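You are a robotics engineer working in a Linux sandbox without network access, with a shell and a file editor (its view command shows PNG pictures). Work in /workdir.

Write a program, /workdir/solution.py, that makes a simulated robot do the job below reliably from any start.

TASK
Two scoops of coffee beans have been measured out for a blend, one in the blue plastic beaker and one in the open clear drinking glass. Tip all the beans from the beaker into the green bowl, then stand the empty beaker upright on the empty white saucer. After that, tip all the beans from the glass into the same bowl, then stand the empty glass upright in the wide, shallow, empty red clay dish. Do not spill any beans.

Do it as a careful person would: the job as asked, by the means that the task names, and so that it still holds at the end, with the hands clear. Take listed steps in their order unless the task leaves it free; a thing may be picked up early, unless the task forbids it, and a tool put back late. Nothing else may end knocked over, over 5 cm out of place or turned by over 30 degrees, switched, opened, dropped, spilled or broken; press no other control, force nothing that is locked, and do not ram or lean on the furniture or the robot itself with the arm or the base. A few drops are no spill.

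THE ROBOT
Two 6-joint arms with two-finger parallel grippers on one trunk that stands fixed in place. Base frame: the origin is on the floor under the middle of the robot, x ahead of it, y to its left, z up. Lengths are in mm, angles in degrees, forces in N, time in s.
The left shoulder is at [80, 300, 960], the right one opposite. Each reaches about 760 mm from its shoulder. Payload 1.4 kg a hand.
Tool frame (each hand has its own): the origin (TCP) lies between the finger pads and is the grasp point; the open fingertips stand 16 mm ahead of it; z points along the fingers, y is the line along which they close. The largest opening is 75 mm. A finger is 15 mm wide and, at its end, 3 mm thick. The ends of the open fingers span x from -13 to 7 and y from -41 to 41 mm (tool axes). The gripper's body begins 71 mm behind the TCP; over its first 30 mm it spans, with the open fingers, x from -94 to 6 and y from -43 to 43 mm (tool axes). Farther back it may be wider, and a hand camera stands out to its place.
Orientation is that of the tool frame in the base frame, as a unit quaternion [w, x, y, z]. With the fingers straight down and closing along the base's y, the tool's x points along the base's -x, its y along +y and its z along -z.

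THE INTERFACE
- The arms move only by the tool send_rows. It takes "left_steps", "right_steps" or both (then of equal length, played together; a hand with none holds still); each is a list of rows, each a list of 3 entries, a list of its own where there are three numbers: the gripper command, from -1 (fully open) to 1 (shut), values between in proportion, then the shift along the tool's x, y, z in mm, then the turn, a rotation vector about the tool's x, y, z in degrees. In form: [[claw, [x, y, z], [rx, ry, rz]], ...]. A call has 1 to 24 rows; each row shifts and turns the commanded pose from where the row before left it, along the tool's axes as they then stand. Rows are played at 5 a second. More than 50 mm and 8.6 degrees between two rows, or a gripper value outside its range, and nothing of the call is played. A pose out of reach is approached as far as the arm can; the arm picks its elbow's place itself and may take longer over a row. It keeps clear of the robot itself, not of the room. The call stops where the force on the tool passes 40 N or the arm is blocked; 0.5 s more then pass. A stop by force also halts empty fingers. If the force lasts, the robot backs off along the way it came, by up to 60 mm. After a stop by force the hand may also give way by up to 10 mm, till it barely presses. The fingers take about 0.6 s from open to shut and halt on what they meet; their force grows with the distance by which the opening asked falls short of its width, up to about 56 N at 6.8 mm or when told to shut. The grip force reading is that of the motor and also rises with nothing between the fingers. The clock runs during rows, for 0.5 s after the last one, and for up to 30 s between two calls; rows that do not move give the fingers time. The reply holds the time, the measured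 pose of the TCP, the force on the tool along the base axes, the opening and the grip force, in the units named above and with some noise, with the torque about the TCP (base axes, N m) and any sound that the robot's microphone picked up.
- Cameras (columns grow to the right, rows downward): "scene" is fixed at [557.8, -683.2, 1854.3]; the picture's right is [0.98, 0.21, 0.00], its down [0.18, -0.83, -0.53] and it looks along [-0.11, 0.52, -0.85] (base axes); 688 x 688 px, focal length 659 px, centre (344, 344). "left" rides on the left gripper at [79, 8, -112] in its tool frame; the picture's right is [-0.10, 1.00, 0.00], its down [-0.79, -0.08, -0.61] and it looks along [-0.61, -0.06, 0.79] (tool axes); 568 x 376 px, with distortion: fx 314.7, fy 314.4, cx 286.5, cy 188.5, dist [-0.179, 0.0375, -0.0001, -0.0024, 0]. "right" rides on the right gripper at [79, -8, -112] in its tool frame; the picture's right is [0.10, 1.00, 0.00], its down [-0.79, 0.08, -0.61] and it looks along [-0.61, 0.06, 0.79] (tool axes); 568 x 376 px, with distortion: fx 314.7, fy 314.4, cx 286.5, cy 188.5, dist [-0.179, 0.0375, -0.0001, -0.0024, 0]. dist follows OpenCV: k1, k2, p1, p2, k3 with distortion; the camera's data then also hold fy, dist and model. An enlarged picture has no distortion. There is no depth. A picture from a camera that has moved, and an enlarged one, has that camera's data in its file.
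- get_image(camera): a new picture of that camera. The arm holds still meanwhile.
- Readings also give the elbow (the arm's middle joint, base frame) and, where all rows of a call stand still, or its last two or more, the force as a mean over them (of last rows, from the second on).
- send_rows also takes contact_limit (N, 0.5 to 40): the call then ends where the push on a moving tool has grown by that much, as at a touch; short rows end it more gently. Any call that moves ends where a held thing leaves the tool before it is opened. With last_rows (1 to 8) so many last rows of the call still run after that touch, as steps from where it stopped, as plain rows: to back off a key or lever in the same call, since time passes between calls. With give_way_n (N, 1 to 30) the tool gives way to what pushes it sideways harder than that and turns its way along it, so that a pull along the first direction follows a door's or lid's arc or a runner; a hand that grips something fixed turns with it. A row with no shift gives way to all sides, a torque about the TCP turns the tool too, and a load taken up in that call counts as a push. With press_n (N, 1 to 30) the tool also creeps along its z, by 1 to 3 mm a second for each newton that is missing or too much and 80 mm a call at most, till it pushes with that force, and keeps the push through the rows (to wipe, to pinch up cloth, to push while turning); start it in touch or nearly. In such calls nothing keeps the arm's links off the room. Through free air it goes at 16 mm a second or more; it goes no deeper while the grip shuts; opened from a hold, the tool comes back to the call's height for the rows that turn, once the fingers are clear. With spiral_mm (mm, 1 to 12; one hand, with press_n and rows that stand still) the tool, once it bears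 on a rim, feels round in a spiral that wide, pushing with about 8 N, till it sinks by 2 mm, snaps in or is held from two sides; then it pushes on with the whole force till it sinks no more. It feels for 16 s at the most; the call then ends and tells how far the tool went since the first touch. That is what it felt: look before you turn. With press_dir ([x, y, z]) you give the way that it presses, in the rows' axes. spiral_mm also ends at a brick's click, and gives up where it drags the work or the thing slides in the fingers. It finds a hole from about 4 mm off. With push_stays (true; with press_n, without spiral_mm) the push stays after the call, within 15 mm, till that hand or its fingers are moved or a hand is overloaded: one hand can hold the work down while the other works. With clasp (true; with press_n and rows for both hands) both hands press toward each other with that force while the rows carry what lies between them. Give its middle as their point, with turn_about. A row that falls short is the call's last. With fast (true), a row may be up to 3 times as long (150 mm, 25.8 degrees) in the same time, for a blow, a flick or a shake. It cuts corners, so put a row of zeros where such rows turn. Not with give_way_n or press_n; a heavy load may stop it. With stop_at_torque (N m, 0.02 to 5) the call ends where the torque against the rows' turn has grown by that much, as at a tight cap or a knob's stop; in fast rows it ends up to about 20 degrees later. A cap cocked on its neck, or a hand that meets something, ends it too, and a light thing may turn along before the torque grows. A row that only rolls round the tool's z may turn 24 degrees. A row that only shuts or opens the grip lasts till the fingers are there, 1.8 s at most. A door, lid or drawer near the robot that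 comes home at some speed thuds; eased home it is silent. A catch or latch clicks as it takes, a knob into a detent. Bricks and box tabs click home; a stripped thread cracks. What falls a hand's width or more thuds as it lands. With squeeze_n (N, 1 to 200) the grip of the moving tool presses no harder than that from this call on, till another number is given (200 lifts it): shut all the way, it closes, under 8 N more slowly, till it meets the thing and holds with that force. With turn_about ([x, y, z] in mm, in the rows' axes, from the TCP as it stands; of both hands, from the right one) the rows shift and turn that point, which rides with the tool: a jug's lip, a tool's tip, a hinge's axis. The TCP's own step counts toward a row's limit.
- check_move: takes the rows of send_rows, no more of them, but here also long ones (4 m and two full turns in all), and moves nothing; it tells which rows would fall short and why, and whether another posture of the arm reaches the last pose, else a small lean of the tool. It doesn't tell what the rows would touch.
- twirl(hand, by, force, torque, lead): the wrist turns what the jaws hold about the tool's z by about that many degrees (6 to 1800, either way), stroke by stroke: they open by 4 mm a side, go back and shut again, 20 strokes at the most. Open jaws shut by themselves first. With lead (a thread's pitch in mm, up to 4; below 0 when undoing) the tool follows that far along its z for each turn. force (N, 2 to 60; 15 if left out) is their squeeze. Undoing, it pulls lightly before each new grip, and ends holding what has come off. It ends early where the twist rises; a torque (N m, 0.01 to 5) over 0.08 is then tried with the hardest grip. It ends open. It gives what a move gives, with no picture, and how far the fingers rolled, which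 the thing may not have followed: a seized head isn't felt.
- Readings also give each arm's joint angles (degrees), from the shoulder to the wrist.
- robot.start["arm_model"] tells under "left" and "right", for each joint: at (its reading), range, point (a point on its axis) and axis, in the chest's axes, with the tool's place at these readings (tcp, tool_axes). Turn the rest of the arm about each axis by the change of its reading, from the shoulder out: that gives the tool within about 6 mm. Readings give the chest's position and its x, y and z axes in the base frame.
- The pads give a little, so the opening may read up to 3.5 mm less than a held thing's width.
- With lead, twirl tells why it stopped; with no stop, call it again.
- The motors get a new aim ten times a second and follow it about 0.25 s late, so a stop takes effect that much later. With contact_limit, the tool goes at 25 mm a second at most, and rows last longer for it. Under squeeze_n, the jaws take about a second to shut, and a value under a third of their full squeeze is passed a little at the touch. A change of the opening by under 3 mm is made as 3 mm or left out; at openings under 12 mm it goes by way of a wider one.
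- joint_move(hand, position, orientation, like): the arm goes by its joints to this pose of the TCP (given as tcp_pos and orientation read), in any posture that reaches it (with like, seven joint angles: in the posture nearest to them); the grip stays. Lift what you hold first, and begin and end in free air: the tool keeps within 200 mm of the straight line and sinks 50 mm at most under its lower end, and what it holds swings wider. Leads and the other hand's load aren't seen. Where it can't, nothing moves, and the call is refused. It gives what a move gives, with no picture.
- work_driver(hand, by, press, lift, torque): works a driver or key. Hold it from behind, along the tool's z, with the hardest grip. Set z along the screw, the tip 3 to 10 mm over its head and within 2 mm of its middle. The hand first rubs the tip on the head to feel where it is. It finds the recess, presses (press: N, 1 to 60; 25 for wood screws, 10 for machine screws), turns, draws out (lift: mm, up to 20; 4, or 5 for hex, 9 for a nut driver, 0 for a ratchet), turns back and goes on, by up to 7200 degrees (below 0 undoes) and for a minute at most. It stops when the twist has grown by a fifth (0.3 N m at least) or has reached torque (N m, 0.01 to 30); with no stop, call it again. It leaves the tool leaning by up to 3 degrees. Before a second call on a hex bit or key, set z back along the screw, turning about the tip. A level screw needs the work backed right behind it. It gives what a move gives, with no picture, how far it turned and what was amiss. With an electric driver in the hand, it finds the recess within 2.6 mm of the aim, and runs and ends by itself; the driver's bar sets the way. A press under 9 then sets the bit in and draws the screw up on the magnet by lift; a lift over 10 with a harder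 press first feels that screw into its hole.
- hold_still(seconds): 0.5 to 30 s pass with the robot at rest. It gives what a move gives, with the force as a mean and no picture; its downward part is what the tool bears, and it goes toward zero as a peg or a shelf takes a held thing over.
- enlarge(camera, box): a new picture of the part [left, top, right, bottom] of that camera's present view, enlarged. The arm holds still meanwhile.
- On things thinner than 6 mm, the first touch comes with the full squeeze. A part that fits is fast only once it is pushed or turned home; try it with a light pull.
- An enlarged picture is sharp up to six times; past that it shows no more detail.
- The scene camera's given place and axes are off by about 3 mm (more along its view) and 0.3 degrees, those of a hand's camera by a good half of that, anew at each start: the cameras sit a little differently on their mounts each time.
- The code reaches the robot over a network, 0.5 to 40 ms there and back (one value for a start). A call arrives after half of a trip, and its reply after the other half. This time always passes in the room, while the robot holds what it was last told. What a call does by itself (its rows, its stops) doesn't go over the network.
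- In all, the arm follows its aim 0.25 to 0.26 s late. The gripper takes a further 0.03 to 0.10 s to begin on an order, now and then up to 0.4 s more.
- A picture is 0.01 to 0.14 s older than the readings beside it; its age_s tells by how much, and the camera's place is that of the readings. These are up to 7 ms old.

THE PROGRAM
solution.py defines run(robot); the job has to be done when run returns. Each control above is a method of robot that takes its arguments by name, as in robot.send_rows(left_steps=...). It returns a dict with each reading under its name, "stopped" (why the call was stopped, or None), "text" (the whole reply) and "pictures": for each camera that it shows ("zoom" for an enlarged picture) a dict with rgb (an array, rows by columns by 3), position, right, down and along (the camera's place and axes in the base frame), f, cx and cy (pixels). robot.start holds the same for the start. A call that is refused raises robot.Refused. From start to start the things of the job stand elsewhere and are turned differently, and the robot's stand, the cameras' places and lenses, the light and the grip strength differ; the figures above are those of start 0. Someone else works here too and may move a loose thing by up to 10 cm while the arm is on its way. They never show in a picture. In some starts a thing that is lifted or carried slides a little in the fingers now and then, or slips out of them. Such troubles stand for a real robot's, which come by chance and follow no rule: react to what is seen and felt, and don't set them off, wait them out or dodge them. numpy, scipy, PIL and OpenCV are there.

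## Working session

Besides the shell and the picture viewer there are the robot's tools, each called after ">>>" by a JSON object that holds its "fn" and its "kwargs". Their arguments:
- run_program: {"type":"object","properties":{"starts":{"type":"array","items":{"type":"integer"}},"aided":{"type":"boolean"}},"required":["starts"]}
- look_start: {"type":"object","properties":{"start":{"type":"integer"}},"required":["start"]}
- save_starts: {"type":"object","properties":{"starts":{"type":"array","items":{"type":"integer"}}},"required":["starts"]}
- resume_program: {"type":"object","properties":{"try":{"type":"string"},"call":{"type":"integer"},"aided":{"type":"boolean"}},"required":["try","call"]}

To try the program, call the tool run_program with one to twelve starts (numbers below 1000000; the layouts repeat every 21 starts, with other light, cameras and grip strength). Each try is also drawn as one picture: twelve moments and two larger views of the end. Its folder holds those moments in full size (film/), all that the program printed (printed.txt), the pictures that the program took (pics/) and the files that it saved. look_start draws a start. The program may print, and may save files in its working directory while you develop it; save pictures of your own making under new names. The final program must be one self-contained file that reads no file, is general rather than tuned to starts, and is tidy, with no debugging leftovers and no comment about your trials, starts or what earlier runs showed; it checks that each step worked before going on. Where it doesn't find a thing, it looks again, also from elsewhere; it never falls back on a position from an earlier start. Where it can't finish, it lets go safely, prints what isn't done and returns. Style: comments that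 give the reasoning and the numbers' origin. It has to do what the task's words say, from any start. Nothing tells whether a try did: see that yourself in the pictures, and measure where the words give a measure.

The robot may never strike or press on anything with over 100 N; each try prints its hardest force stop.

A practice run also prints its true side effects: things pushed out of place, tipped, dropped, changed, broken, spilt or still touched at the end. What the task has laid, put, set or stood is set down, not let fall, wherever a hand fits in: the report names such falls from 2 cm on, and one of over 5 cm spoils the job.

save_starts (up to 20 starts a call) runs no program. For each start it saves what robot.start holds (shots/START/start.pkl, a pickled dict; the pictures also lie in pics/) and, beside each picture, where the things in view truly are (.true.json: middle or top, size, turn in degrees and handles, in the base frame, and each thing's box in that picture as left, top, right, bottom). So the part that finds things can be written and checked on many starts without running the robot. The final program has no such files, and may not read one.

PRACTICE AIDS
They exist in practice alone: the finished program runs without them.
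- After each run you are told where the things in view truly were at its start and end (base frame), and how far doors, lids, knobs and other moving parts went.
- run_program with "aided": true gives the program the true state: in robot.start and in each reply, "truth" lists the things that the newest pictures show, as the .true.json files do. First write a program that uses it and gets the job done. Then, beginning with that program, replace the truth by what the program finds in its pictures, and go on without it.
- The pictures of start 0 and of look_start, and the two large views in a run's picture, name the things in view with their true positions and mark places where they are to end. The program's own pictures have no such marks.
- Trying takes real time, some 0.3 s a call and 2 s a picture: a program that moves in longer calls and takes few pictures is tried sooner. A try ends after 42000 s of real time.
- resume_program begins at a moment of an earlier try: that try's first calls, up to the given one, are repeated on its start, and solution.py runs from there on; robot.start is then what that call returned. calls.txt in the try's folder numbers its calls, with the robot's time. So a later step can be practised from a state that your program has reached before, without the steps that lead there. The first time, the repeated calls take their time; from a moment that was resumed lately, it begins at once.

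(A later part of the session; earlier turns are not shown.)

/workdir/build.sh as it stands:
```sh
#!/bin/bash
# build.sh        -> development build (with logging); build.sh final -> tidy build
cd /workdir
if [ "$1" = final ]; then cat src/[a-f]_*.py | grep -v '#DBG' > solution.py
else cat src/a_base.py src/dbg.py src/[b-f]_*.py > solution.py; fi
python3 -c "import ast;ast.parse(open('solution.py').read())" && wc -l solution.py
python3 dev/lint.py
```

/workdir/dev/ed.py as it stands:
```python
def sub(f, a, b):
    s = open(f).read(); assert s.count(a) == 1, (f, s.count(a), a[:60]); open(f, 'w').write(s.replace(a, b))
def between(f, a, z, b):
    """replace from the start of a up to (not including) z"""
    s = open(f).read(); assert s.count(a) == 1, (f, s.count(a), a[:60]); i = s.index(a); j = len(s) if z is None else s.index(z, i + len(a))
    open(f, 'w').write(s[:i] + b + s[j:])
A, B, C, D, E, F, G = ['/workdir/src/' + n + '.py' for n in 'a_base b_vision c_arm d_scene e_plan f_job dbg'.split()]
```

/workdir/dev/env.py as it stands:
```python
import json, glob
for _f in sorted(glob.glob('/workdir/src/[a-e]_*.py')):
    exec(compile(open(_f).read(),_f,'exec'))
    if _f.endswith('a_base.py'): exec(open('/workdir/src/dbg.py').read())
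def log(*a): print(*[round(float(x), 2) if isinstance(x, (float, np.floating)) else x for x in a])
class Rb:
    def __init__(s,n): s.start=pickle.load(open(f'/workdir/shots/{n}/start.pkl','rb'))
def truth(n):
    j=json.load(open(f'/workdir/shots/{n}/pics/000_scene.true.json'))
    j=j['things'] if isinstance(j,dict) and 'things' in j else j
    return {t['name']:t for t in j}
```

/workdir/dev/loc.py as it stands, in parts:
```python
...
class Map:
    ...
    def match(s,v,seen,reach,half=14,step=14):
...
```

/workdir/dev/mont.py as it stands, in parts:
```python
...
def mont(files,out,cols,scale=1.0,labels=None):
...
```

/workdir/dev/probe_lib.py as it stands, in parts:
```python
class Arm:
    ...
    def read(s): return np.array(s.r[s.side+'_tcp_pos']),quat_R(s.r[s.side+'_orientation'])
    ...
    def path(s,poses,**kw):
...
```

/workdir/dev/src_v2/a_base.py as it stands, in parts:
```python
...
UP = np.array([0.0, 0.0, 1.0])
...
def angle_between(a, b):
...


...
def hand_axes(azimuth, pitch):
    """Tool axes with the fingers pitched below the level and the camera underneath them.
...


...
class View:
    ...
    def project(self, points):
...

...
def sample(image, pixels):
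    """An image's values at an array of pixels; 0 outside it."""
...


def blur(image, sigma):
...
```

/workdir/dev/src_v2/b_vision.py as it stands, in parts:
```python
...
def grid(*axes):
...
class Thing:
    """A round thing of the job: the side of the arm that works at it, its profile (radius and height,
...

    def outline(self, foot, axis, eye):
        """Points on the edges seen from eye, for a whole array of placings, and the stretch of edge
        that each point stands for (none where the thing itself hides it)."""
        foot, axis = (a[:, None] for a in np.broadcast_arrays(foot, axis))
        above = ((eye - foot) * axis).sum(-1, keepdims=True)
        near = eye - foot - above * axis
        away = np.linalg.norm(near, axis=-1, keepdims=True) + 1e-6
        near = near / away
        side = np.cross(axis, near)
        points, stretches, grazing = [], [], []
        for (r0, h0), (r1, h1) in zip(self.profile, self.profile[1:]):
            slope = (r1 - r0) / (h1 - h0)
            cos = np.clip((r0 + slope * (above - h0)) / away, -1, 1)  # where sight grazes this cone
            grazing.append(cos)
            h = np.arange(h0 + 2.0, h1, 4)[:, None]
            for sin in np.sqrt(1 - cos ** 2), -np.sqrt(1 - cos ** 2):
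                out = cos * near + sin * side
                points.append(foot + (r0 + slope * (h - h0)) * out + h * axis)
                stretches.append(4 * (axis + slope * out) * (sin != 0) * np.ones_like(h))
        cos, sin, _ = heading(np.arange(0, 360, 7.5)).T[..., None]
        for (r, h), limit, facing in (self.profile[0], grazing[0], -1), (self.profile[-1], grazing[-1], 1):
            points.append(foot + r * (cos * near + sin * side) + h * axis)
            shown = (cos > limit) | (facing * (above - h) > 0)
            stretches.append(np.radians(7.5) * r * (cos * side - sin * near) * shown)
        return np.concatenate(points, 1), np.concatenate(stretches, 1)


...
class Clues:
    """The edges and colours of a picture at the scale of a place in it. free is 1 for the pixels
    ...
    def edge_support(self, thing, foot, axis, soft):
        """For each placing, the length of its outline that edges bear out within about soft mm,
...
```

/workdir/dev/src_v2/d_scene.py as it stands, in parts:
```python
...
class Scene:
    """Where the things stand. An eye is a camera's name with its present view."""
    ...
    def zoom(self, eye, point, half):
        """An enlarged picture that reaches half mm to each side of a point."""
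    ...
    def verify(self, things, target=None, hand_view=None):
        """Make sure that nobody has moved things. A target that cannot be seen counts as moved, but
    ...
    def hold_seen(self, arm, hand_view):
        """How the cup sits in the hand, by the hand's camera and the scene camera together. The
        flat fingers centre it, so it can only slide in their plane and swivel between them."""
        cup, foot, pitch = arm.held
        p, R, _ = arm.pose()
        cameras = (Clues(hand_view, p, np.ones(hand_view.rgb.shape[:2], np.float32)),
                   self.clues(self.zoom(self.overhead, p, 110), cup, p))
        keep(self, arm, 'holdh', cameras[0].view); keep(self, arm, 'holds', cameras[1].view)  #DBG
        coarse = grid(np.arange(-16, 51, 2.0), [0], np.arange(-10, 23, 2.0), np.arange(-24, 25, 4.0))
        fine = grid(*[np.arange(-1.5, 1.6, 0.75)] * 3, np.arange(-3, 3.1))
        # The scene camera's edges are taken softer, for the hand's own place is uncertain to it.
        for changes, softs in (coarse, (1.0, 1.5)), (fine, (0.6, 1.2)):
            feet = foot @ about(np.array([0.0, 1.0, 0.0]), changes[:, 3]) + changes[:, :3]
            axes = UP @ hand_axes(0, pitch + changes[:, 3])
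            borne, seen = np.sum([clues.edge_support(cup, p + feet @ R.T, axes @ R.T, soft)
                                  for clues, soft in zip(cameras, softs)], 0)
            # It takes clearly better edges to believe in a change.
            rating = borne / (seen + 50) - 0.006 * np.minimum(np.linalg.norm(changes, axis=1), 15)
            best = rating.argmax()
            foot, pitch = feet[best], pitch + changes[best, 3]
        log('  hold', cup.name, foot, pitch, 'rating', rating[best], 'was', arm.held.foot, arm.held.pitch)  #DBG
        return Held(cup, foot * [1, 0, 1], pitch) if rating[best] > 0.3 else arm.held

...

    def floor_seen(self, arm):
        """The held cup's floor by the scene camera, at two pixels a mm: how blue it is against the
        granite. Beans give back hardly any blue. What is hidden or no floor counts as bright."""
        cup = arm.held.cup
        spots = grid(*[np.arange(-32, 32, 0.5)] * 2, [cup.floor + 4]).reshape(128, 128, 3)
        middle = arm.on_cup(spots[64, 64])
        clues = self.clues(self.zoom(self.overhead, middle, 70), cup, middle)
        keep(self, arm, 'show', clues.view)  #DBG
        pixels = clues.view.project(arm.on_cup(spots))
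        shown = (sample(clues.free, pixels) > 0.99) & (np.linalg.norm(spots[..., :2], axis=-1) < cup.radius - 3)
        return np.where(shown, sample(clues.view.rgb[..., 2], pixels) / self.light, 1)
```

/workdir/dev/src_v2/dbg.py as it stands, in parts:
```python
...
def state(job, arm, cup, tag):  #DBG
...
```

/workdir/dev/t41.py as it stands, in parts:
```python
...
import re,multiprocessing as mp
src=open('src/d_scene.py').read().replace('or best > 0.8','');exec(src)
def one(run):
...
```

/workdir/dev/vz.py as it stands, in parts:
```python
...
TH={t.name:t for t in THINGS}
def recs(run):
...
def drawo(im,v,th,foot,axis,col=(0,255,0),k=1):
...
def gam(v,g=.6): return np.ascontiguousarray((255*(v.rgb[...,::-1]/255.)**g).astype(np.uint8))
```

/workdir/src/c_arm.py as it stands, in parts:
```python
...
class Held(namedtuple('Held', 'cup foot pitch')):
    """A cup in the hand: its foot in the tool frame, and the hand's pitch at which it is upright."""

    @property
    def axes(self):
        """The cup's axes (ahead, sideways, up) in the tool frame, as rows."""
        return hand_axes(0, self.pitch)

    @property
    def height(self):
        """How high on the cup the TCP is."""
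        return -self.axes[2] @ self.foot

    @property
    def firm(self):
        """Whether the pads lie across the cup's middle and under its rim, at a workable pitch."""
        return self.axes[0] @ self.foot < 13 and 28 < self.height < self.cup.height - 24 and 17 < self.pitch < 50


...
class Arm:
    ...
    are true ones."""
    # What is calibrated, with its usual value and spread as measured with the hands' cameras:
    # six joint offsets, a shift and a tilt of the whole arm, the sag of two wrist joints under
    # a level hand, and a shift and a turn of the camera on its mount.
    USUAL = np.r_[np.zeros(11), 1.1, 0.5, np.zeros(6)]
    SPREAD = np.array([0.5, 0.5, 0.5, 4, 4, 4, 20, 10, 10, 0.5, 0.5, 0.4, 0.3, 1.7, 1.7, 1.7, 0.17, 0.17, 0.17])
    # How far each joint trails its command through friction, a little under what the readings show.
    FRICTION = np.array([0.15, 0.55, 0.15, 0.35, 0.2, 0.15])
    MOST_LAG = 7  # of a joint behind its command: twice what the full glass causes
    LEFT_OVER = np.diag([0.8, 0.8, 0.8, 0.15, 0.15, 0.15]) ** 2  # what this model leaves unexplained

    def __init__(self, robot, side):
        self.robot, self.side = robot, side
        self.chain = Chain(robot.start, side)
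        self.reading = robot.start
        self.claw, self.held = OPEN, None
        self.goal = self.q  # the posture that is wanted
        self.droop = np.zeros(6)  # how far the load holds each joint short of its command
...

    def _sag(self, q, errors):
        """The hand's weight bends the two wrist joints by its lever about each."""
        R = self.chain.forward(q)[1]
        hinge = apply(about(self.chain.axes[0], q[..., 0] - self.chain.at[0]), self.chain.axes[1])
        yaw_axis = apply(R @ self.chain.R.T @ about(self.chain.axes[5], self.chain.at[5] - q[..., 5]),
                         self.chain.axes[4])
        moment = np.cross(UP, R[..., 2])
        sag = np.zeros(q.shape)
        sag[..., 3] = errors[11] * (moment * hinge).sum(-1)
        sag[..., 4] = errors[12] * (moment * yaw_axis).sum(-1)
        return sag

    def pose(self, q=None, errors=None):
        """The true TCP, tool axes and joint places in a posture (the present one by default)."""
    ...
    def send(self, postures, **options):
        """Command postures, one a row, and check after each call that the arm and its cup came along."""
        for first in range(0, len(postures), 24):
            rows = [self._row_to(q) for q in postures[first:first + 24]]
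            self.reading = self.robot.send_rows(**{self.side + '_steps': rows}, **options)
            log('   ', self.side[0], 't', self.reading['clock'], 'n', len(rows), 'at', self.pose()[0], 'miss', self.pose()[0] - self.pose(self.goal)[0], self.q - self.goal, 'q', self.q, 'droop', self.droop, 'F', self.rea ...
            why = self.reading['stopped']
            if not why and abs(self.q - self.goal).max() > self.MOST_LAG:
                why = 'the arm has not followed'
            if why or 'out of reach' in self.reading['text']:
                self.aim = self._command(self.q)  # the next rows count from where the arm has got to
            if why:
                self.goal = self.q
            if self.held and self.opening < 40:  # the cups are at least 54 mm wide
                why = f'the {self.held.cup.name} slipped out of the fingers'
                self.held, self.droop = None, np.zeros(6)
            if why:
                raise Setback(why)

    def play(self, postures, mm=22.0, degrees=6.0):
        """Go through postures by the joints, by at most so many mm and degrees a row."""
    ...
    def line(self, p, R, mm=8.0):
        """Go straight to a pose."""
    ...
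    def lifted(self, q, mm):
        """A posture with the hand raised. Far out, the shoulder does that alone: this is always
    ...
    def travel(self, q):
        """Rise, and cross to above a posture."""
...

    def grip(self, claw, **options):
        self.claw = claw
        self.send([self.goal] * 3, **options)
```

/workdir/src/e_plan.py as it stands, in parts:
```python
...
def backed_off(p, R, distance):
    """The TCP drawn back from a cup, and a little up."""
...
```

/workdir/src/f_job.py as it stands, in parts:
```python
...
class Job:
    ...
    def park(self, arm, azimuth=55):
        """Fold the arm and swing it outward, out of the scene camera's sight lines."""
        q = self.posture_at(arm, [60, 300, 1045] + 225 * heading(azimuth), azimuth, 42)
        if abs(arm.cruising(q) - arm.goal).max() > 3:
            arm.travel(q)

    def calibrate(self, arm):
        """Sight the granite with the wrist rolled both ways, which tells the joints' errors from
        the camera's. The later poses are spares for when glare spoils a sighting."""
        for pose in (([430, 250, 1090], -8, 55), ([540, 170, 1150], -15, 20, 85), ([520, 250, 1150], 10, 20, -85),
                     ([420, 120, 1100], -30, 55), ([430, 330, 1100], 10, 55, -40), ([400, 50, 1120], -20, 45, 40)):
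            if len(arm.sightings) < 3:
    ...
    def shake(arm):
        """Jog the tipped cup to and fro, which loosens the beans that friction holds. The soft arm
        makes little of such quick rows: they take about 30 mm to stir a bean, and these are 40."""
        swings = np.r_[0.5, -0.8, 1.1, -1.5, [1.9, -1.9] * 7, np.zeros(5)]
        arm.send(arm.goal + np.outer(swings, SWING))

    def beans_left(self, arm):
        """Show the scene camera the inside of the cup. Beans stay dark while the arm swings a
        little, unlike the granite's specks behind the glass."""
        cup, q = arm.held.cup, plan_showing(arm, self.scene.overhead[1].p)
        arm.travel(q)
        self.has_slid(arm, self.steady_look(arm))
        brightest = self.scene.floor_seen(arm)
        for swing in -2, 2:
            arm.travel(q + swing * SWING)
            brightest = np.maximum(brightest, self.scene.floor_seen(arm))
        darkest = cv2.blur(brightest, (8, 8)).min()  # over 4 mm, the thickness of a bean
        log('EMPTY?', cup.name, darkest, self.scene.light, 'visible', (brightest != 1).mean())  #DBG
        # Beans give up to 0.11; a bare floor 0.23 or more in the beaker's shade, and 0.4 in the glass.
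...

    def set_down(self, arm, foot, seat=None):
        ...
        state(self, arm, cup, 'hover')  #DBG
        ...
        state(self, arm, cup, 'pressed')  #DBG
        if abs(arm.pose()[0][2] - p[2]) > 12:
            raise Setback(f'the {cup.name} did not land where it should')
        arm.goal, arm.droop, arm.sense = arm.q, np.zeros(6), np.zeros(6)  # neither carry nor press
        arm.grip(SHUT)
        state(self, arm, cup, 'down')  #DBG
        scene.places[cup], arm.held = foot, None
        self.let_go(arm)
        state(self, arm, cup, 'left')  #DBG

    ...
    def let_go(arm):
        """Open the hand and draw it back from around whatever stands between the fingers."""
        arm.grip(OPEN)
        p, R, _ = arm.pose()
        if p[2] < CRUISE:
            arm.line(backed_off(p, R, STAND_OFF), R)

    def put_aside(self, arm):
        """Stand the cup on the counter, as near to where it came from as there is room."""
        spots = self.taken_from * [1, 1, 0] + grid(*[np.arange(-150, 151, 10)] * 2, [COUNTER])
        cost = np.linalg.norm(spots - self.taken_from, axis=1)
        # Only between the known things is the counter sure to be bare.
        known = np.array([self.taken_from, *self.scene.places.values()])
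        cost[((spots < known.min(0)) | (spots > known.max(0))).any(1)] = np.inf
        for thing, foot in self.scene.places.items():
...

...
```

```bash
cd /workdir && python3 - <<'EOF'
exec(open('/workdir/dev/ed.py').read())
sub(C,"    MOST_LAG = 7  # of a joint behind its command: twice what the full glass causes\n","")
sub(C,'''    def _sag(self''','''    @property
    def most_lag(self):
        """A free joint trails its command by up to 2 degrees with an empty hand, and 5 with the full glass."""
        return 7 if self.held else 3.5

    def _sag(self''')
s=open(C).read().replace('self.MOST_LAG','self.most_lag');open(C,'w').write(s)
sub(C,'''    def grip(self, claw''','''    def relax(self):
        """From the next row on, stay where the arm has got to, and neither carry nor press."""
        self.goal, self.droop, self.sense = self.q, np.zeros(6), np.zeros(6)

    def grip(self, claw''')
sub(C,"                self.held, self.droop = None, np.zeros(6)\n","                self.held = None\n")
sub(F,"        arm.goal, arm.droop, arm.sense = arm.q, np.zeros(6), np.zeros(6)  # neither carry nor press\n","        arm.relax()\n")
between(F,"        self.let_go(arm)\n        state(self, arm, cup, 'left')","    def put_aside",'''        arm.grip(OPEN)
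        p, R, _ = arm.pose()
        arm.line(backed_off(p, R, STAND_OFF), R)
        state(self, arm, cup, 'left')  #DBG

    @staticmethod
    def let_go(arm):
        """Free the hand where it is. Its next move is straight up, which drags nothing over."""
        arm.relax()
        arm.grip(OPEN)

''')
sub(F,'''        arm.travel(q)
        scene.verify(scene.places)
        arm.play([q], mm=14)
''','''        arm.travel(q)
        # Look just before the camera, and then the fingers, come down to the level of the rims.
        for height, things in (75, scene.places), (45, [cup]):
            arm.play([arm.lifted(q, height)], mm=14)
            scene.verify(things)
        arm.play([q], mm=10)
''')
between(F,"        swings = np.r_","    def beans_left",'''        arm.play([arm.lifted(arm.goal, 14)], mm=6)  # shaken free of friction, the arm sags by up to 12 mm
        swings = np.r_[0.5, -0.8, 1.1, -1.4, [1.7, -1.7] * 7, np.zeros(5)]
        arm.send(arm.goal + np.outer(swings, SWING))

''')
sub(F,"they take about 30 mm to stir a bean, and these are 40.","it takes 25 mm to stir a bean, and these are 35.")
EOF
./build.sh; cat > dev/t53.py <<'EOF'
exec(open('dev/env.py').read());exec(open('dev/vz.py').read())
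ims=[]
for run,ks in ('018_start4',(-4,-3)),('018_start100',(-4,-1)):
    R=recs(run);H=[r for r in R if r['tag']=='holdh'];S=[r for r in R if r['tag']=='holds']
    L=[l for l in open(f'runs/{run}/log.txt') if l.startswith('  hold')]
    for k in ks:
        import re
        m=re.match(r'  hold \w+ \[([^]]*)\] ([\d.]+)',L[k]);foot=np.array(m.group(1).split(),float);pitch=float(m.group(2));print(L[k].strip())
        for r in H[k],S[k]:
            p,Rr,_=r['pose'];im=gam(r['view'],.8);drawo(im,r['view'],GLASS,p+Rr@foot,Rr@hand_axes(0,pitch)[2])
            ims.append(im[:,96:472] if im.shape[0]==376 else cv2.resize(im[120:568,120:568],(376,376),interpolation=cv2.INTER_AREA))
mont(ims,'pics/show.png',4)
EOF
python3 dev/t53.py
```

```text
1284 solution.py
unknown attrs set() | unused ['time', 'REC'] []
hold glass [11.5  0.8 29.1] 42.71 rating 0.6 was [27.   0.  28.6] 33.71
hold glass [14.2  0.  29. ] 35.71 rating 0.7 was [11.5  0.  29.1] 42.71
hold glass [20.1  0.8 23.2] 36.04 rating 0.58 was [36.8  0.  32.6] 33.04
hold glass [ 5.2 -0.8 31.3] 46.04 rating 0.47 was [13.6  0.  26.9] 43.04
```

View /workdir/pics/show.png

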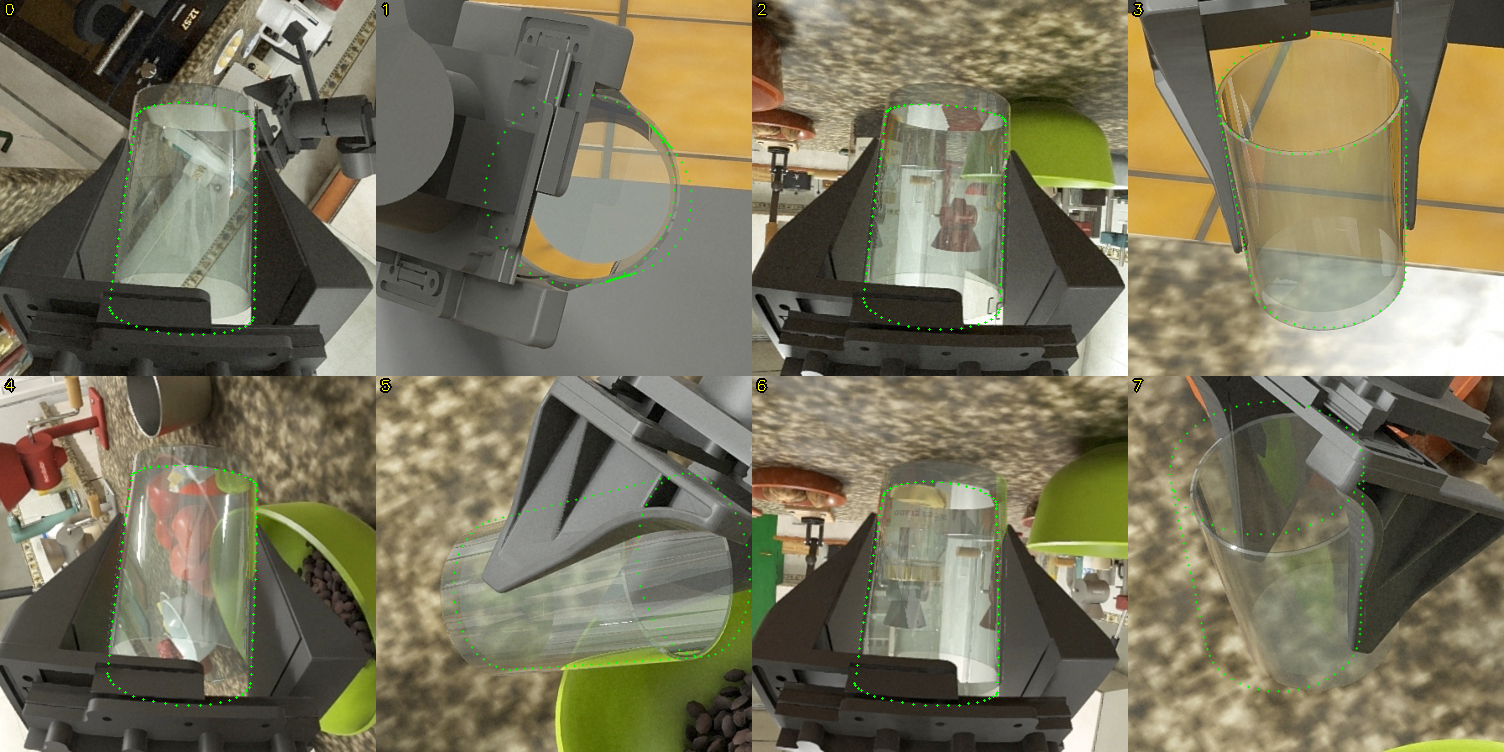

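```bash
cd /workdir && python3 - <<'EOF'
exec(open('/workdir/dev/ed.py').read())
sub(B,'''    def outline(self''','''    def floor_alone(self):
        """A cup's floor as a thing of its own: a disc within walls of 2 mm."""
        radius = self.profile[0][0] - 2
        return Thing('floor', self.side, [(radius, self.floor - 0.1), (radius, self.floor)], self.floor)

    def outline(self''')
sub(D,'''            borne, seen = np.sum([clues.edge_support(cup, p + feet @ R.T, axes @ R.T, soft)
                                  for clues, soft in zip(cameras, softs)], 0)''','''            borne, seen = np.sum([clues.edge_support(part, p + feet @ R.T, axes @ R.T, soft)
                                  for clues, soft in zip(cameras, softs) for part in parts], 0)''')
sub(D,'''        coarse = grid(np.arange(-16''','''        # The floor shows through the glass, and would be taken for the foot if it were left out.
        parts = [cup, cup.floor_alone()] if cup is GLASS else [cup]
        coarse = grid(np.arange(-16''')
EOF
cat > dev/t54.py <<'EOF'
exec(open('dev/env.py').read());exec(open('dev/vz.py').read())
import re
def keep(*a): pass
RT=[0]
def log(*a): RT[0]=a[5]
base=open('src/d_scene.py').read()
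V={}
mask="Clues(hand_view, p, (np.indices(hand_view.rgb.shape[:2])[0] < hand_view.project(p + R @ [9, 0, -56])[1]).astype(np.float32))"
ones="Clues(hand_view, p, np.ones(hand_view.rgb.shape[:2], np.float32))"
for n,s in dict(old=base.replace("if cup is GLASS else","if 0 else"),floor=base,mask=base.replace(ones,mask)).items():
    exec(s);V[n]=Scene
class FA:
    def __init__(s,r): s.r=r;s.held=Held(TH[r['held'][0]],*r['held'][1:])
    def shadow(s,t=None): return s.r['shadow']
    def pose(s): return s.r['pose']
def one(run):
    R=recs(run);H=[r for r in R if r['tag']=='holdh'];S=[r for r in R if r['tag']=='holds']
    L=open(f'runs/{run}/log.txt').read().split('\n');I=[i for i,l in enumerate(L) if l.startswith('  hold')];out=[]
    for i,h,s in zip(I,H,S):
        js=[i-1] if L[i-1].startswith('STATE high') else [j for j in range(i+1,min(i+9,len(L))) if L[j].startswith(('STATE lifted','STATE tilt'))][:1]
        if not js or any(l.startswith('  hold') for l in L[i+1:js[0]]): continue
        m=re.match(r'STATE (\w+) \(array\(\[\s*([-\d.]+)\s*,\s*([-\d.]+)\s*,\s*([-\d.]+)\s*\]\), (\d+)',L[js[0]])
        if not m: continue
        c=np.array(m.groups()[1:4],float);row=[]
        for n,cls in V.items():
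            sc=cls.__new__(cls);sc.places={TH[k]:p for k,p in s['places'].items()};sc.overhead=0;a=FA(s);sc.arms={'a':a};sc.zoom=lambda *x:s['view']
            k=sc.hold_seen(a,h['view']);e=k.axes@(k.foot+45*k.axes[2]-c);row.append([e[0],e[2],angle_between(s['pose'][1]@k.axes[2],UP)-int(m.group(5)),RT[0]])
        out.append((run,s['held'][0],m.group(1),np.array(row)))
    return out
from multiprocessing import Pool
runs=[d.split('/')[1] for d in sorted(glob.glob('runs/01[148]_*/rec.pkl'))]
with Pool(2) as p: O=sum(p.map(one,runs),[])
for cup in 'beaker','glass':
    X=np.array([o[3] for o in O if o[1]==cup]);print(cup,len(X))
    for i,n in enumerate(V): print(' ',n,'mean',X[:,i,:3].mean(0),'sd',X[:,i,:3].std(0),'max',abs(X[:,i,:3]).max(0),'>6:',(abs(X[:,i,:3]).max(1)>6).sum(),'min rating %.2f'%X[:,i,3].min())
for o in O:
    if abs(o[3][1:,:3]).max()>6: print(o[0],o[1],o[2],*o[3][:,:3].round())
EOF
OMP_NUM_THREADS=1 timeout 570 python3 dev/t54.py
```

```text
beaker 78
  old mean [ 0.7  1.1 -4.4] sd [1.2 1.2 5.2] max [ 4.1  4.7 11.4] >6: 36 min rating 0.63
  floor mean [ 0.7  1.1 -4.4] sd [1.2 1.2 5.2] max [ 4.1  4.7 11.4] >6: 36 min rating 0.63
  mask mean [ 0.5  1.3 -4.4] sd [1.5 1.1 5.4] max [ 4.2  4.4 12. ] >6: 36 min rating 0.59
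glass 90
  old mean [ 1.8  2.3 -3.6] sd [2.3 2.5 5.7] max [10.2 14.9 12.9] >6: 46 min rating 0.47
  floor mean [ 1.  -0.3 -3.7] sd [2.  3.7 5.4] max [ 8.2 12.  12.6] >6: 41 min rating 0.27
  mask mean [ 1.4 -0.7 -3.5] sd [2.3 3.6 5.8] max [10.1 12.  12.6] >6: 45 min rating 0.28
011_start38 beaker tilt [  2.   2. -10.] [  2.   2. -10.] [  2.   1. -10.]
011_start38 glass tilt [  0.   2. -10.] [-1. -9. -9.] [-1. -9. -9.]
011_start42 beaker tilt [  2.   1. -11.] [  2.   1. -11.] [  2.   0. -11.]
011_start42 glass tilt [  4.   3. -12.] [ 5. -8. -8.] [ 5. -8. -8.]
011_start43 beaker tilt [ 1.  1. -9.] [ 1.  1. -9.] [ -0.   1. -10.]
011_start43 glass tilt [ 4.  0. -9.] [  6. -10. -10.] [  6. -10. -10.]
011_start45 beaker tilt [  0.   0. -11.] [  0.   0. -11.] [  0.   0. -11.]
011_start45 glass tilt [  2.   2. -12.] [ 1. -9. -9.] [ 1. -9. -9.]
011_start49 beaker tilt [ -1.   2. -10.] [ -1.   2. -10.] [ -1.   2. -10.]
011_start49 glass tilt [ 1.  1. -8.] [ 1. -9. -9.] [ 1. -9. -9.]
011_start50 beaker tilt [ -2.   2. -11.] [ -2.   2. -11.] [ -1.   2. -12.]
011_start50 glass tilt [  2.  -0. -12.] [  1.  -0. -10.] [  2.  -1. -10.]
011_start50 glass high [7. 6. 4.] [ 7. -1. -0.] [ 7. -1. -0.]
011_start52 beaker tilt [ 0.  0. -7.] [ 0.  0. -7.] [-2.  1. -9.]
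011_start52 glass lifted [-2.  2.  0.] [1. 1. 4.] [ 4. -0.  8.]
011_start52 glass tilt [ 5.  1. -9.] [ 5.  1. -8.] [ 7.  0. -6.]
011_start52 glass high [7. 1. 4.] [ 6. -1. -1.] [10. -3.  0.]
011_start58 beaker tilt [  0.   1. -10.] [  0.   1. -10.] [  1.   0. -10.]
011_start58 glass tilt [  0.   1. -10.] [-1. -0. -9.] [-0. -1. -9.]
014_start100 beaker tilt [ 0.  0. -8.] [ 0.  0. -8.] [-1.  1. -9.]
014_start100 glass tilt [  0.   2. -10.] [  0.   1. -10.] [  0.   1. -10.]
014_start105 beaker tilt [  1.   1. -11.] [  1.   1. -11.] [ -0.   3. -11.]
014_start105 glass tilt [ -0.   3. -11.] [  4.  -9. -13.] [  4.  -9. -13.]
014_start105 glass high [3. 1. 2.] [ 3.  6. -0.] [ 3.  6. -0.]
014_start52 beaker tilt [ -0.   5. -10.] [ -0.   5. -10.] [  0.   4. -10.]
014_start52 glass lifted [1. 1. 4.] [ 0. -0.  4.] [ 4. -1.  7.]
014_start52 glass tilt [  2.   1. -11.] [ 2.  0. -9.] [ 6. -1. -7.]
014_start52 glass high [6. 9. 6.] [ 3. 10.  3.] [ 6. -2.  1.]
014_start58 beaker tilt [  0.   2. -10.] [  0.   2. -10.] [  1.   2. -10.]
014_start58 glass tilt [  1.   0. -11.] [  0.  -0. -11.] [  0.  -0. -11.]
018_start100 beaker tilt [ -0.   0. -10.] [ -0.   0. -10.] [-1.  0. -9.]
018_start100 beaker tilt [ 0. -0. -8.] [ 0. -0. -8.] [ 0. -0. -8.]
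018_start100 beaker tilt [ 0. -0. -9.] [ 0. -0. -9.] [ 0. -0. -9.]
018_start100 glass tilt [  3.   4. -10.] [  3.   4. -10.] [  3.   4. -10.]
018_start100 glass tilt [  2.   3. -10.] [  2.   2. -10.] [  2.   2. -11.]
018_start100 glass tilt [  3.  12. -10.] [  3.   2. -10.] [  3.   2. -10.]
018_start102 beaker tilt [  1.   3. -10.] [  1.   3. -10.] [  1.   3. -10.]
018_start102 beaker tilt [ -1.  -0. -10.] [ -1.  -0. -10.] [ -1.  -0. -10.]
018_start102 beaker tilt [  1.   2. -10.] [  1.   2. -10.] [ -0.   2. -10.]
018_start102 glass tilt [  1.   1. -10.] [  1.   1. -10.] [  1.   1. -10.]
018_start102 glass tilt [  1.   3. -11.] [ -1.   1. -11.] [  1.   0. -11.]
018_start102 glass tilt [  2.   3. -10.] [  2.   0. -10.] [  2.   0. -10.]
018_start107 beaker tilt [ -1.   3. -11.] [ -1.   3. -11.] [ -1.   3. -11.]
018_start107 beaker tilt [ -1.   3. -10.] [ -1.   3. -10.] [ -2.   3. -10.]
018_start107 beaker tilt [ -0.   4. -10.] [ -0.   4. -10.] [ -1.   4. -11.]
018_start107 glass tilt [ -1.   2. -10.] [ -1.  -9. -10.] [ -1.  -9. -10.]
018_start107 glass tilt [ -0.   1. -10.] [ -0.   1. -11.] [ -0.   1. -11.]
018_start107 glass tilt [ 1.  1. -9.] [-0. -9. -9.] [ -0.  -9. -10.]
018_start107 glass high [ 8.  8. -3.] [ 8.  8. -3.] [ 8.  8. -3.]
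018_start112 beaker tilt [  0.   1. -11.] [  0.   1. -11.] [ -0.   2. -11.]
018_start112 beaker tilt [  0.   2. -10.] [  0.   2. -10.] [ -0.   3. -10.]
018_start112 beaker tilt [  1.   2. -11.] [  1.   2. -11.] [  1.   2. -11.]
018_start112 glass tilt [  1.   2. -10.] [ -1.   3. -10.] [ -1.   3. -10.]
018_start112 glass tilt [  3.   2. -11.] [ 1.  0. -9.] [ 1.  0. -9.]
018_start112 glass tilt [-0.  1. -9.] [ -1.  -1. -10.] [ -0.  -2. -10.]
018_start114 beaker tilt [  2.   2. -11.] [  2.   2. -11.] [  2.   2. -11.]
018_start114 beaker tilt [  1.   3. -10.] [  1.   3. -10.] [  1.   3. -10.]
018_start114 beaker tilt [  1.   2. -10.] [  1.   2. -10.] [  1.   2. -10.]
018_start114 glass lifted [2. 2. 1.] [-0.  0.  0.] [5. 1. 9.]
018_start114 glass tilt [ -0.   1. -10.] [ -2.  -1. -10.] [  1.  -0. -12.]
018_start114 glass tilt [ 2.  1. -7.] [-0. -1. -9.] [ 3. -1. -9.]
018_start114 glass tilt [  1.   2. -12.] [-0.  0. -9.] [  4.  -1. -10.]
018_start114 glass high [3. 2. 5.] [2. 1. 5.] [ 4. -0.  7.]
018_start120 beaker tilt [ 2.  2. -9.] [ 2.  2. -9.] [ 2.  2. -9.]
018_start120 beaker tilt [ 2.  2. -9.] [ 2.  2. -9.] [  3.   2. -10.]
018_start120 beaker tilt [  4.   3. -10.] [  4.   3. -10.] [  4.   2. -12.]
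018_start120 glass tilt [-0.  4. -9.] [ 2.  2. -9.] [ 2.  2. -9.]
018_start120 glass tilt [  1.   4. -12.] [  0.   1. -12.] [ -0.   1. -11.]
018_start120 glass tilt [  1.   3. -10.] [  2.   1. -10.] [  2.   1. -10.]
018_start19 beaker tilt [  0.   2. -11.] [  0.   2. -11.] [ -1.   3. -11.]
018_start19 beaker tilt [ 1.  2. -9.] [ 1.  2. -9.] [ 2.  1. -9.]
018_start19 beaker tilt [ 1.  2. -9.] [ 1.  2. -9.] [ 2.  1. -9.]
018_start19 glass tilt [  2.   3. -10.] [  3.   4. -11.] [  3.   4. -11.]
018_start19 glass tilt [  1.   3. -11.] [-0.  1. -9.] [-0.  1. -9.]
018_start19 glass tilt [  2.   3. -13.] [ -0.   1. -11.] [  0.   1. -11.]
018_start4 beaker tilt [  1.  -0. -10.] [  1.  -0. -10.] [  1.  -1. -10.]
018_start4 beaker tilt [  2.  -1. -11.] [  2.  -1. -11.] [  2.  -1. -10.]
018_start4 beaker tilt [  1.   0. -11.] [  1.   0. -11.] [  2.   0. -11.]
018_start4 glass lifted [ 7.  2. -1.] [ -6.  -6. -11.] [ -6.  -6. -11.]
018_start4 glass tilt [  1.  -1. -10.] [  2. -12. -10.] [  2. -12. -10.]
018_start4 glass tilt [  2.   1. -10.] [  1.  -1. -11.] [  1.  -1. -11.]
018_start4 glass tilt [  2.   0. -10.] [  2.  -2. -10.] [  2. -11. -10.]
```

```bash
cd /workdir && python3 - <<'EOF'
s=open('dev/t54.py').read()
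s=s.replace('floor=base,mask=base.replace(ones,mask))','''half=base.replace("[clues.edge_support(part, p + feet @ R.T, axes @ R.T, soft)","[np.multiply(1 if part is cup else .5, clues.edge_support(part, p + feet @ R.T, axes @ R.T, soft))"),after=base.replace("if cup is GLASS else","if cup is GLASS and self.poured else"),
  both=base.replace("[cup, cup.floor_alone()]","[cup, cup.floor_alone(), Thing('f','l',[(29,0),(29,.1)],0)]"))''')
s=s.replace("sc.overhead=0;","sc.overhead=0;sc.poured=any(l.startswith('STATE shaken') for l in L[min(j for j in I if 'glass' in L[j]):i]);")
s=s.replace("-int(m.group(5)),","-int(m.group(5))+10*(m.group(1)=='tilt'),").replace("if not m: continue","if not m or 'glass' not in L[i]: continue").replace("for cup in 'beaker','glass':","for cup in 'glass',:").replace("max()>6: print","max()>7: print")
open('dev/t54.py','w').write(s)
EOF
OMP_NUM_THREADS=1 timeout 575 python3 dev/t54.py | head -24
```

```text
glass 90
  old mean [1.8 2.3 0.4] sd [2.3 2.5 1.8] max [10.2 14.9  7.8] >6: 11 min rating 0.47
  half mean [1.4 1.6 0.4] sd [1.8 2.2 1.6] max [ 8.2 11.9  5.6] >6: 5 min rating 0.31
  after mean [1.2 1.2 0.2] sd [2.  2.6 1.3] max [ 8.2 14.9  4.8] >6: 8 min rating 0.31
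  both mean [1.6 0.6 0.2] sd [3.2 3.4 2.8] max [17.5 20.2 11.7] >6: 10 min rating 0.22
011_start50 glass high [7. 6. 4.] [ 7.  6. -0.] [ 7. -1. -0.] [2. 2. 3.]
011_start52 glass lifted [-2.  2.  0.] [1. 1. 4.] [-2.  2.  0.] [ 12. -20. -11.]
011_start52 glass high [7. 1. 4.] [ 3. -1.  1.] [ 6. -1. -1.] [12. -6. 12.]
014_start52 glass high [6. 9. 6.] [6. 9. 4.] [ 3. 10.  3.] [ 2. 11.  3.]
014_start58 glass lifted [-0. 15.  1.] [1. 2. 1.] [-0. 15.  1.] [ 2.  1. -1.]
018_start100 glass tilt [ 3. 12. -0.] [ 3. 12. -0.] [3. 2. 0.] [ 3.  3. -1.]
018_start107 glass tilt [1. 1. 1.] [ 0. -0.  1.] [-0. -9.  1.] [-1. -8. -1.]
018_start107 glass high [ 8.  8. -3.] [ 8.  8. -3.] [ 8.  8. -3.] [ 2.  1. -2.]
018_start114 glass lifted [2. 2. 1.] [2. 2. 4.] [2. 2. 1.] [18. -4.  2.]
018_start114 glass high [3. 2. 5.] [3. 2. 5.] [2. 1. 5.] [11. -6.  8.]
018_start19 glass tilt [ 2.  3. -0.] [ 3.  4. -1.] [ 2.  3. -0.] [ 8.  1. -4.]
018_start4 glass lifted [ 8.  3. -0.] [ 5.  2. -0.] [ 8.  3. -0.] [-1. -4. -8.]
018_start4 glass lifted [ 7.  2. -1.] [ 4.  2. -1.] [ 7.  2. -1.] [ -6.  -6. -11.]
018_start4 glass high [5. 8. 2.] [ 8.  8. -0.] [-0. -0. -0.] [ 7.  7. -0.]
```

```bash
cd /workdir && python3 - <<'EOF'
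exec(open('/workdir/dev/ed.py').read())
sub(D,'''        # The floor shows through the glass, and would be taken for the foot if it were left out.
        parts = [cup, cup.floor_alone()] if cup is GLASS else [cup]
''','')
between(D,"            borne, seen = np.sum([clues.edge_support(part","            # It takes clearly",'''            (borne, seen), (floor, _) = np.sum([[clues.edge_support(part, p + feet @ R.T, axes @ R.T, soft)
                                                 for part in (cup, cup.floor_alone())]
                                                for clues, soft in zip(cameras, softs)], 0)
            if cup is GLASS:  # its floor shows through the wall and would else be taken for its foot
                borne += 0.5 * floor
''')
s=open('dev/t54.py').read()
i=s.index('for n,s in dict(');j=s.index('    exec(s);V[n]')
s=s[:i]+"for n,s in {w:base.replace('0.5 * floor',w+' * floor') for w in ('0.25','0.4','0.6')}.items():\n"+s[j:]
open('dev/t54.py','w').write(s)
EOF
OMP_NUM_THREADS=1 timeout 575 python3 dev/t54.py | head -24
```

```text
glass 90
  0.25 mean [1.6 1.9 0.4] sd [1.8 2.1 1.6] max [ 8.2 11.9  6. ] >6: 5 min rating 0.44
  0.4 mean [1.5 1.6 0.3] sd [1.9 1.9 1.7] max [8.2 9.2 5.6] >6: 5 min rating 0.43
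  0.6 mean [1.5 1.2 0.4] sd [2.  2.2 1.8] max [10.1  9.2  5.8] >6: 6 min rating 0.42
011_start49 glass tilt [1. 1. 2.] [1. 1. 2.] [ 1. -9.  1.]
011_start50 glass high [7. 6. 3.] [ 7.  6. -0.] [2. 3. 5.]
011_start52 glass high [ 6. -1.  1.] [ 7. -1.  0.] [10. -3.  0.]
014_start52 glass high [6. 9. 6.] [6. 9. 4.] [6. 9. 4.]
018_start107 glass high [ 8.  8. -3.] [ 8.  8. -3.] [ 8.  8. -3.]
018_start4 glass high [6. 8. 1.] [ 7.  7. -0.] [ 8.  8. -0.]
```

```bash
cd /workdir && python3 - <<'EOF'
exec(open('/workdir/dev/ed.py').read())
sub(D,"0.5 * floor","0.4 * floor")
sub(F,"        if abs(arm.pose()[0][2] - p[2]) > 12:\n","        if abs(arm.pose()[0][2] - p[2]) > 17:  # half way up to the dish's rim\n")
EOF
python3 dev/floors.py | tail -1; python3 - <<'EOF'
import pickle,sys,cv2,numpy as np;sys.path.insert(0,'dev');from mont import mont
O=[o for c in ('glass','beaker') for o in pickle.load(open('dev/floors.pkl','rb')) if o['cup']==c and o['run']>='018']
mont([np.ascontiguousarray((255*(o['rgb'][0][...,::-1]/255)**.7).astype(np.uint8)) for o in O],'pics/t52g.png',10,labels=[o['run'][9:]+'_%d'%o['k'] for o in O]);print(len(O))
EOF
```

```text
146
49
```

View /workdir/pics/t52g.png

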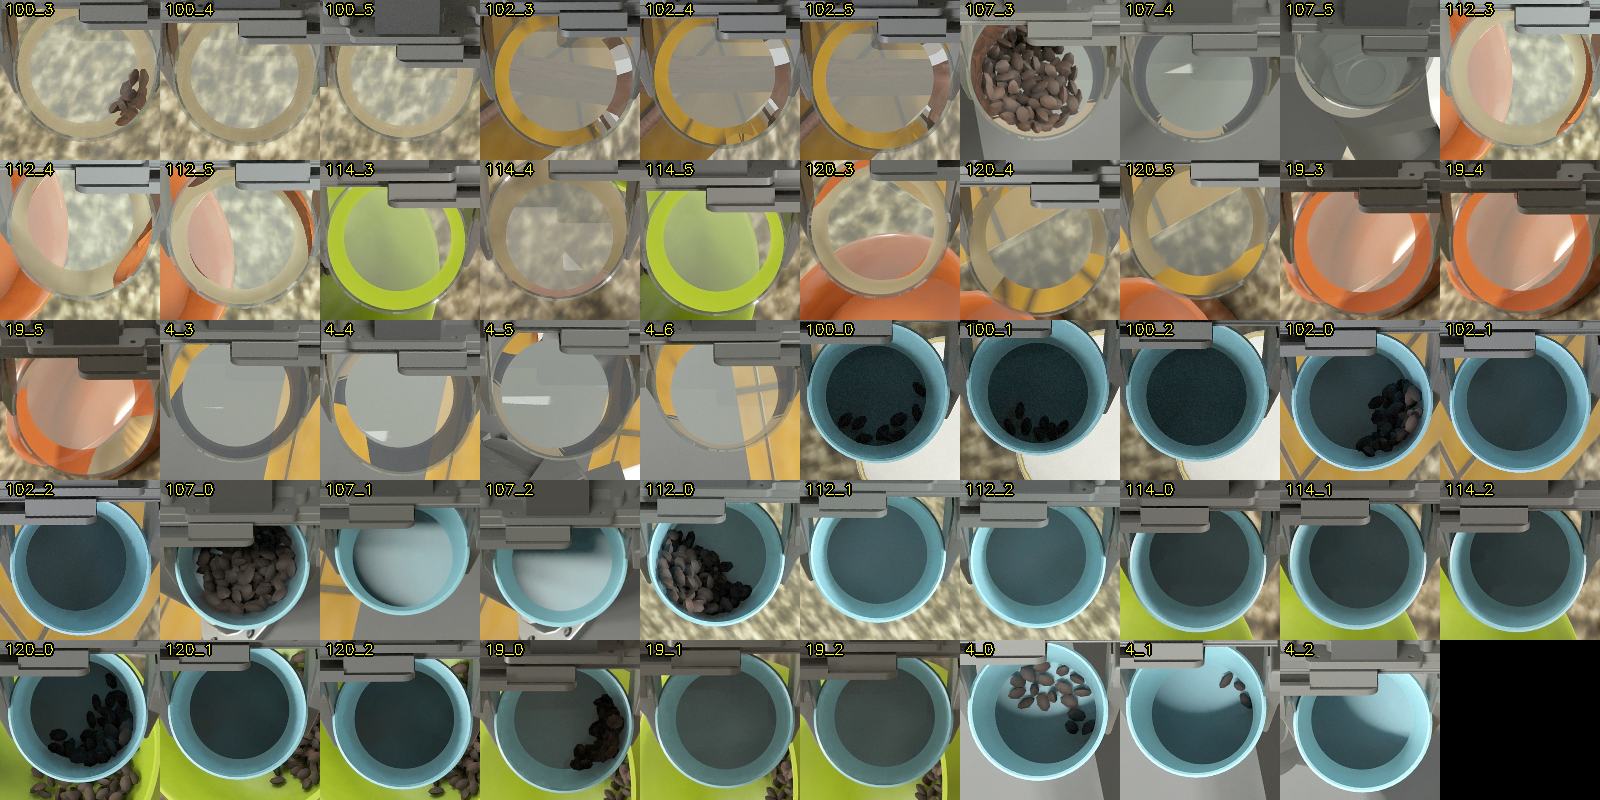

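```bash
cd /workdir && python3 - <<'EOF'
exec(open('/workdir/dev/ed.py').read())
between(D,"    def floor_seen",None,'''    def floor_seen(self, arm):
        """The held cup's floor by the scene camera, at two pixels a mm: how bright each spot is
        against the floor around it. What is hidden or no floor counts as 1."""
        cup, floor = arm.held.cup, arm.held.cup.floor_alone()
        foot, top = arm.on_cup(np.array([0 * UP, UP]))
        clues = self.clues(self.zoom(self.overhead, foot, 70), cup, foot)
        keep(self, arm, 'show', clues.view)  #DBG
        shifts = grid(*[np.arange(-9, 9.1, 0.5)] * 2, [0])
        shift = shifts[clues.edge_support(floor, arm.on_cup(shifts), top - foot, 0.5)[0].argmax()]
        spots = grid(*[np.arange(-32, 32, 0.5)] * 2, [cup.floor]).reshape(128, 128, 3)
        shown = sample(clues.free, clues.view.project(arm.on_cup(spots))) > 0.99
        shown &= np.linalg.norm(spots[..., :2], axis=-1) < floor.radius - 1.5
        # The strongest of the three colours keeps the bowl and the dish bright behind the glass.
        value = blur(sample(clues.view.rgb.max(-1).astype(np.float32), clues.view.project(arm.on_cup(spots + shift))), 1)
        around = cv2.morphologyEx(value * shown, cv2.MORPH_CLOSE, cv2.getStructuringElement(cv2.MORPH_ELLIPSE, (33, 33)))
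        self.dbg = value * shown, shift  #DBG
        return np.where(shown, (value + 2) / (around + 2), 1)
''')
EOF
cat > dev/t55.py <<'EOF'
exec(open('dev/env.py').read());exec(open('dev/vz.py').read())
import os
def keep(*a): pass
class FA:
    def __init__(s,r): s.r=r;s.held=Held(TH[r['held'][0]],*r['held'][1:])
    def shadow(s,t=None): return s.r['shadow']
    def pose(s): return s.r['pose']
    on_cup=Arm.on_cup
POS={'009_start2':(0,1,2,4,5),'016_start112':(1,),'018_start100':(0,1,3),'018_start107':(0,3),'018_start102':(0,),'018_start112':(0,),'018_start120':(0,),'018_start19':(0,),'018_start4':(0,1)}
def one(run):
    S=[r for r in recs(run) if r['tag']=='show'];out=[]
    sc=Scene.__new__(Scene);sc.places={};sc.overhead=0
    for k in range(0,len(S)-2,3):
        P=[];D=[]
        for r in S[k:k+3]:
            a=FA(r);sc.arms={'a':a};sc.zoom=lambda *x:r['view'];P.append(sc.floor_seen(a));D.append(sc.dbg)
        out.append(dict(name=run[1:3]+'_'+run[9:]+'_%d'%(k//3),cup=r['held'][0],pos=k//3 in POS.get(run,()),P=np.array(P),D=D))
    return out
from multiprocessing import Pool
runs=[d.split('/')[1] for d in sorted(glob.glob('runs/*/rec.pkl')) if d>'runs/009']
with Pool(2) as p: O=sum(p.map(one,runs),[])
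pickle.dump(O,open('dev/t55.pkl','wb'))
ims=[];labs=[]
for cup in 'beaker','glass':
    for o in O: o['m']=cv2.blur(o['P'].max(0),(7,7)).min()
    p=sorted([o for o in O if o['cup']==cup and o['pos']],key=lambda o:-o['m']);n=sorted([o for o in O if o['cup']==cup and not o['pos']],key=lambda o:o['m'])
    print(cup,'pos',[(o['name'],round(float(o['m']),2)) for o in p],'\n  neg',len(n),[(o['name'],round(float(o['m']),2)) for o in n[:6]])
    for o in p[:3]+n[:3]:
        top=max(d[0].max() for d in o['D'])+1
        for x in [d[0]/top for d in o['D']]+[o['P'].max(0)]: ims.append(cv2.cvtColor((255*np.clip(x,0,1)**.8).astype(np.uint8),8));labs.append(o['name'])
mont(ims,'pics/show.png',12,labels=labs)
EOF
OMP_NUM_THREADS=1 python3 dev/t55.py
```

```text
beaker pos [('18_4_1', 0.99), ('18_107_0', 0.59), ('18_102_0', 0.48), ('18_19_0', 0.39), ('09_2_1', 0.33), ('09_2_0', 0.32), ('18_100_1', 0.29), ('18_4_0', 0.29), ('18_100_0', 0.25), ('09_2_2', 0.23), ('18_120_0', 0.2), ('18_112_0', 0.18)] 
  neg 63 [('09_4_2', 0.43), ('09_4_1', 0.66), ('09_4_0', 0.75), ('12_100_0', 0.85), ('18_19_2', 0.87), ('14_52_0', 0.89)]
glass pos [('18_100_3', 0.84), ('18_107_3', 0.5), ('16_112_1', 0.48), ('09_2_4', 0.32), ('09_2_5', 0.24)] 
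  neg 66 [('18_120_3', 0.7), ('12_101_1', 0.74), ('09_2_6', 0.75), ('12_109_1', 0.75), ('09_2_7', 0.76), ('12_100_1', 0.77)]
```

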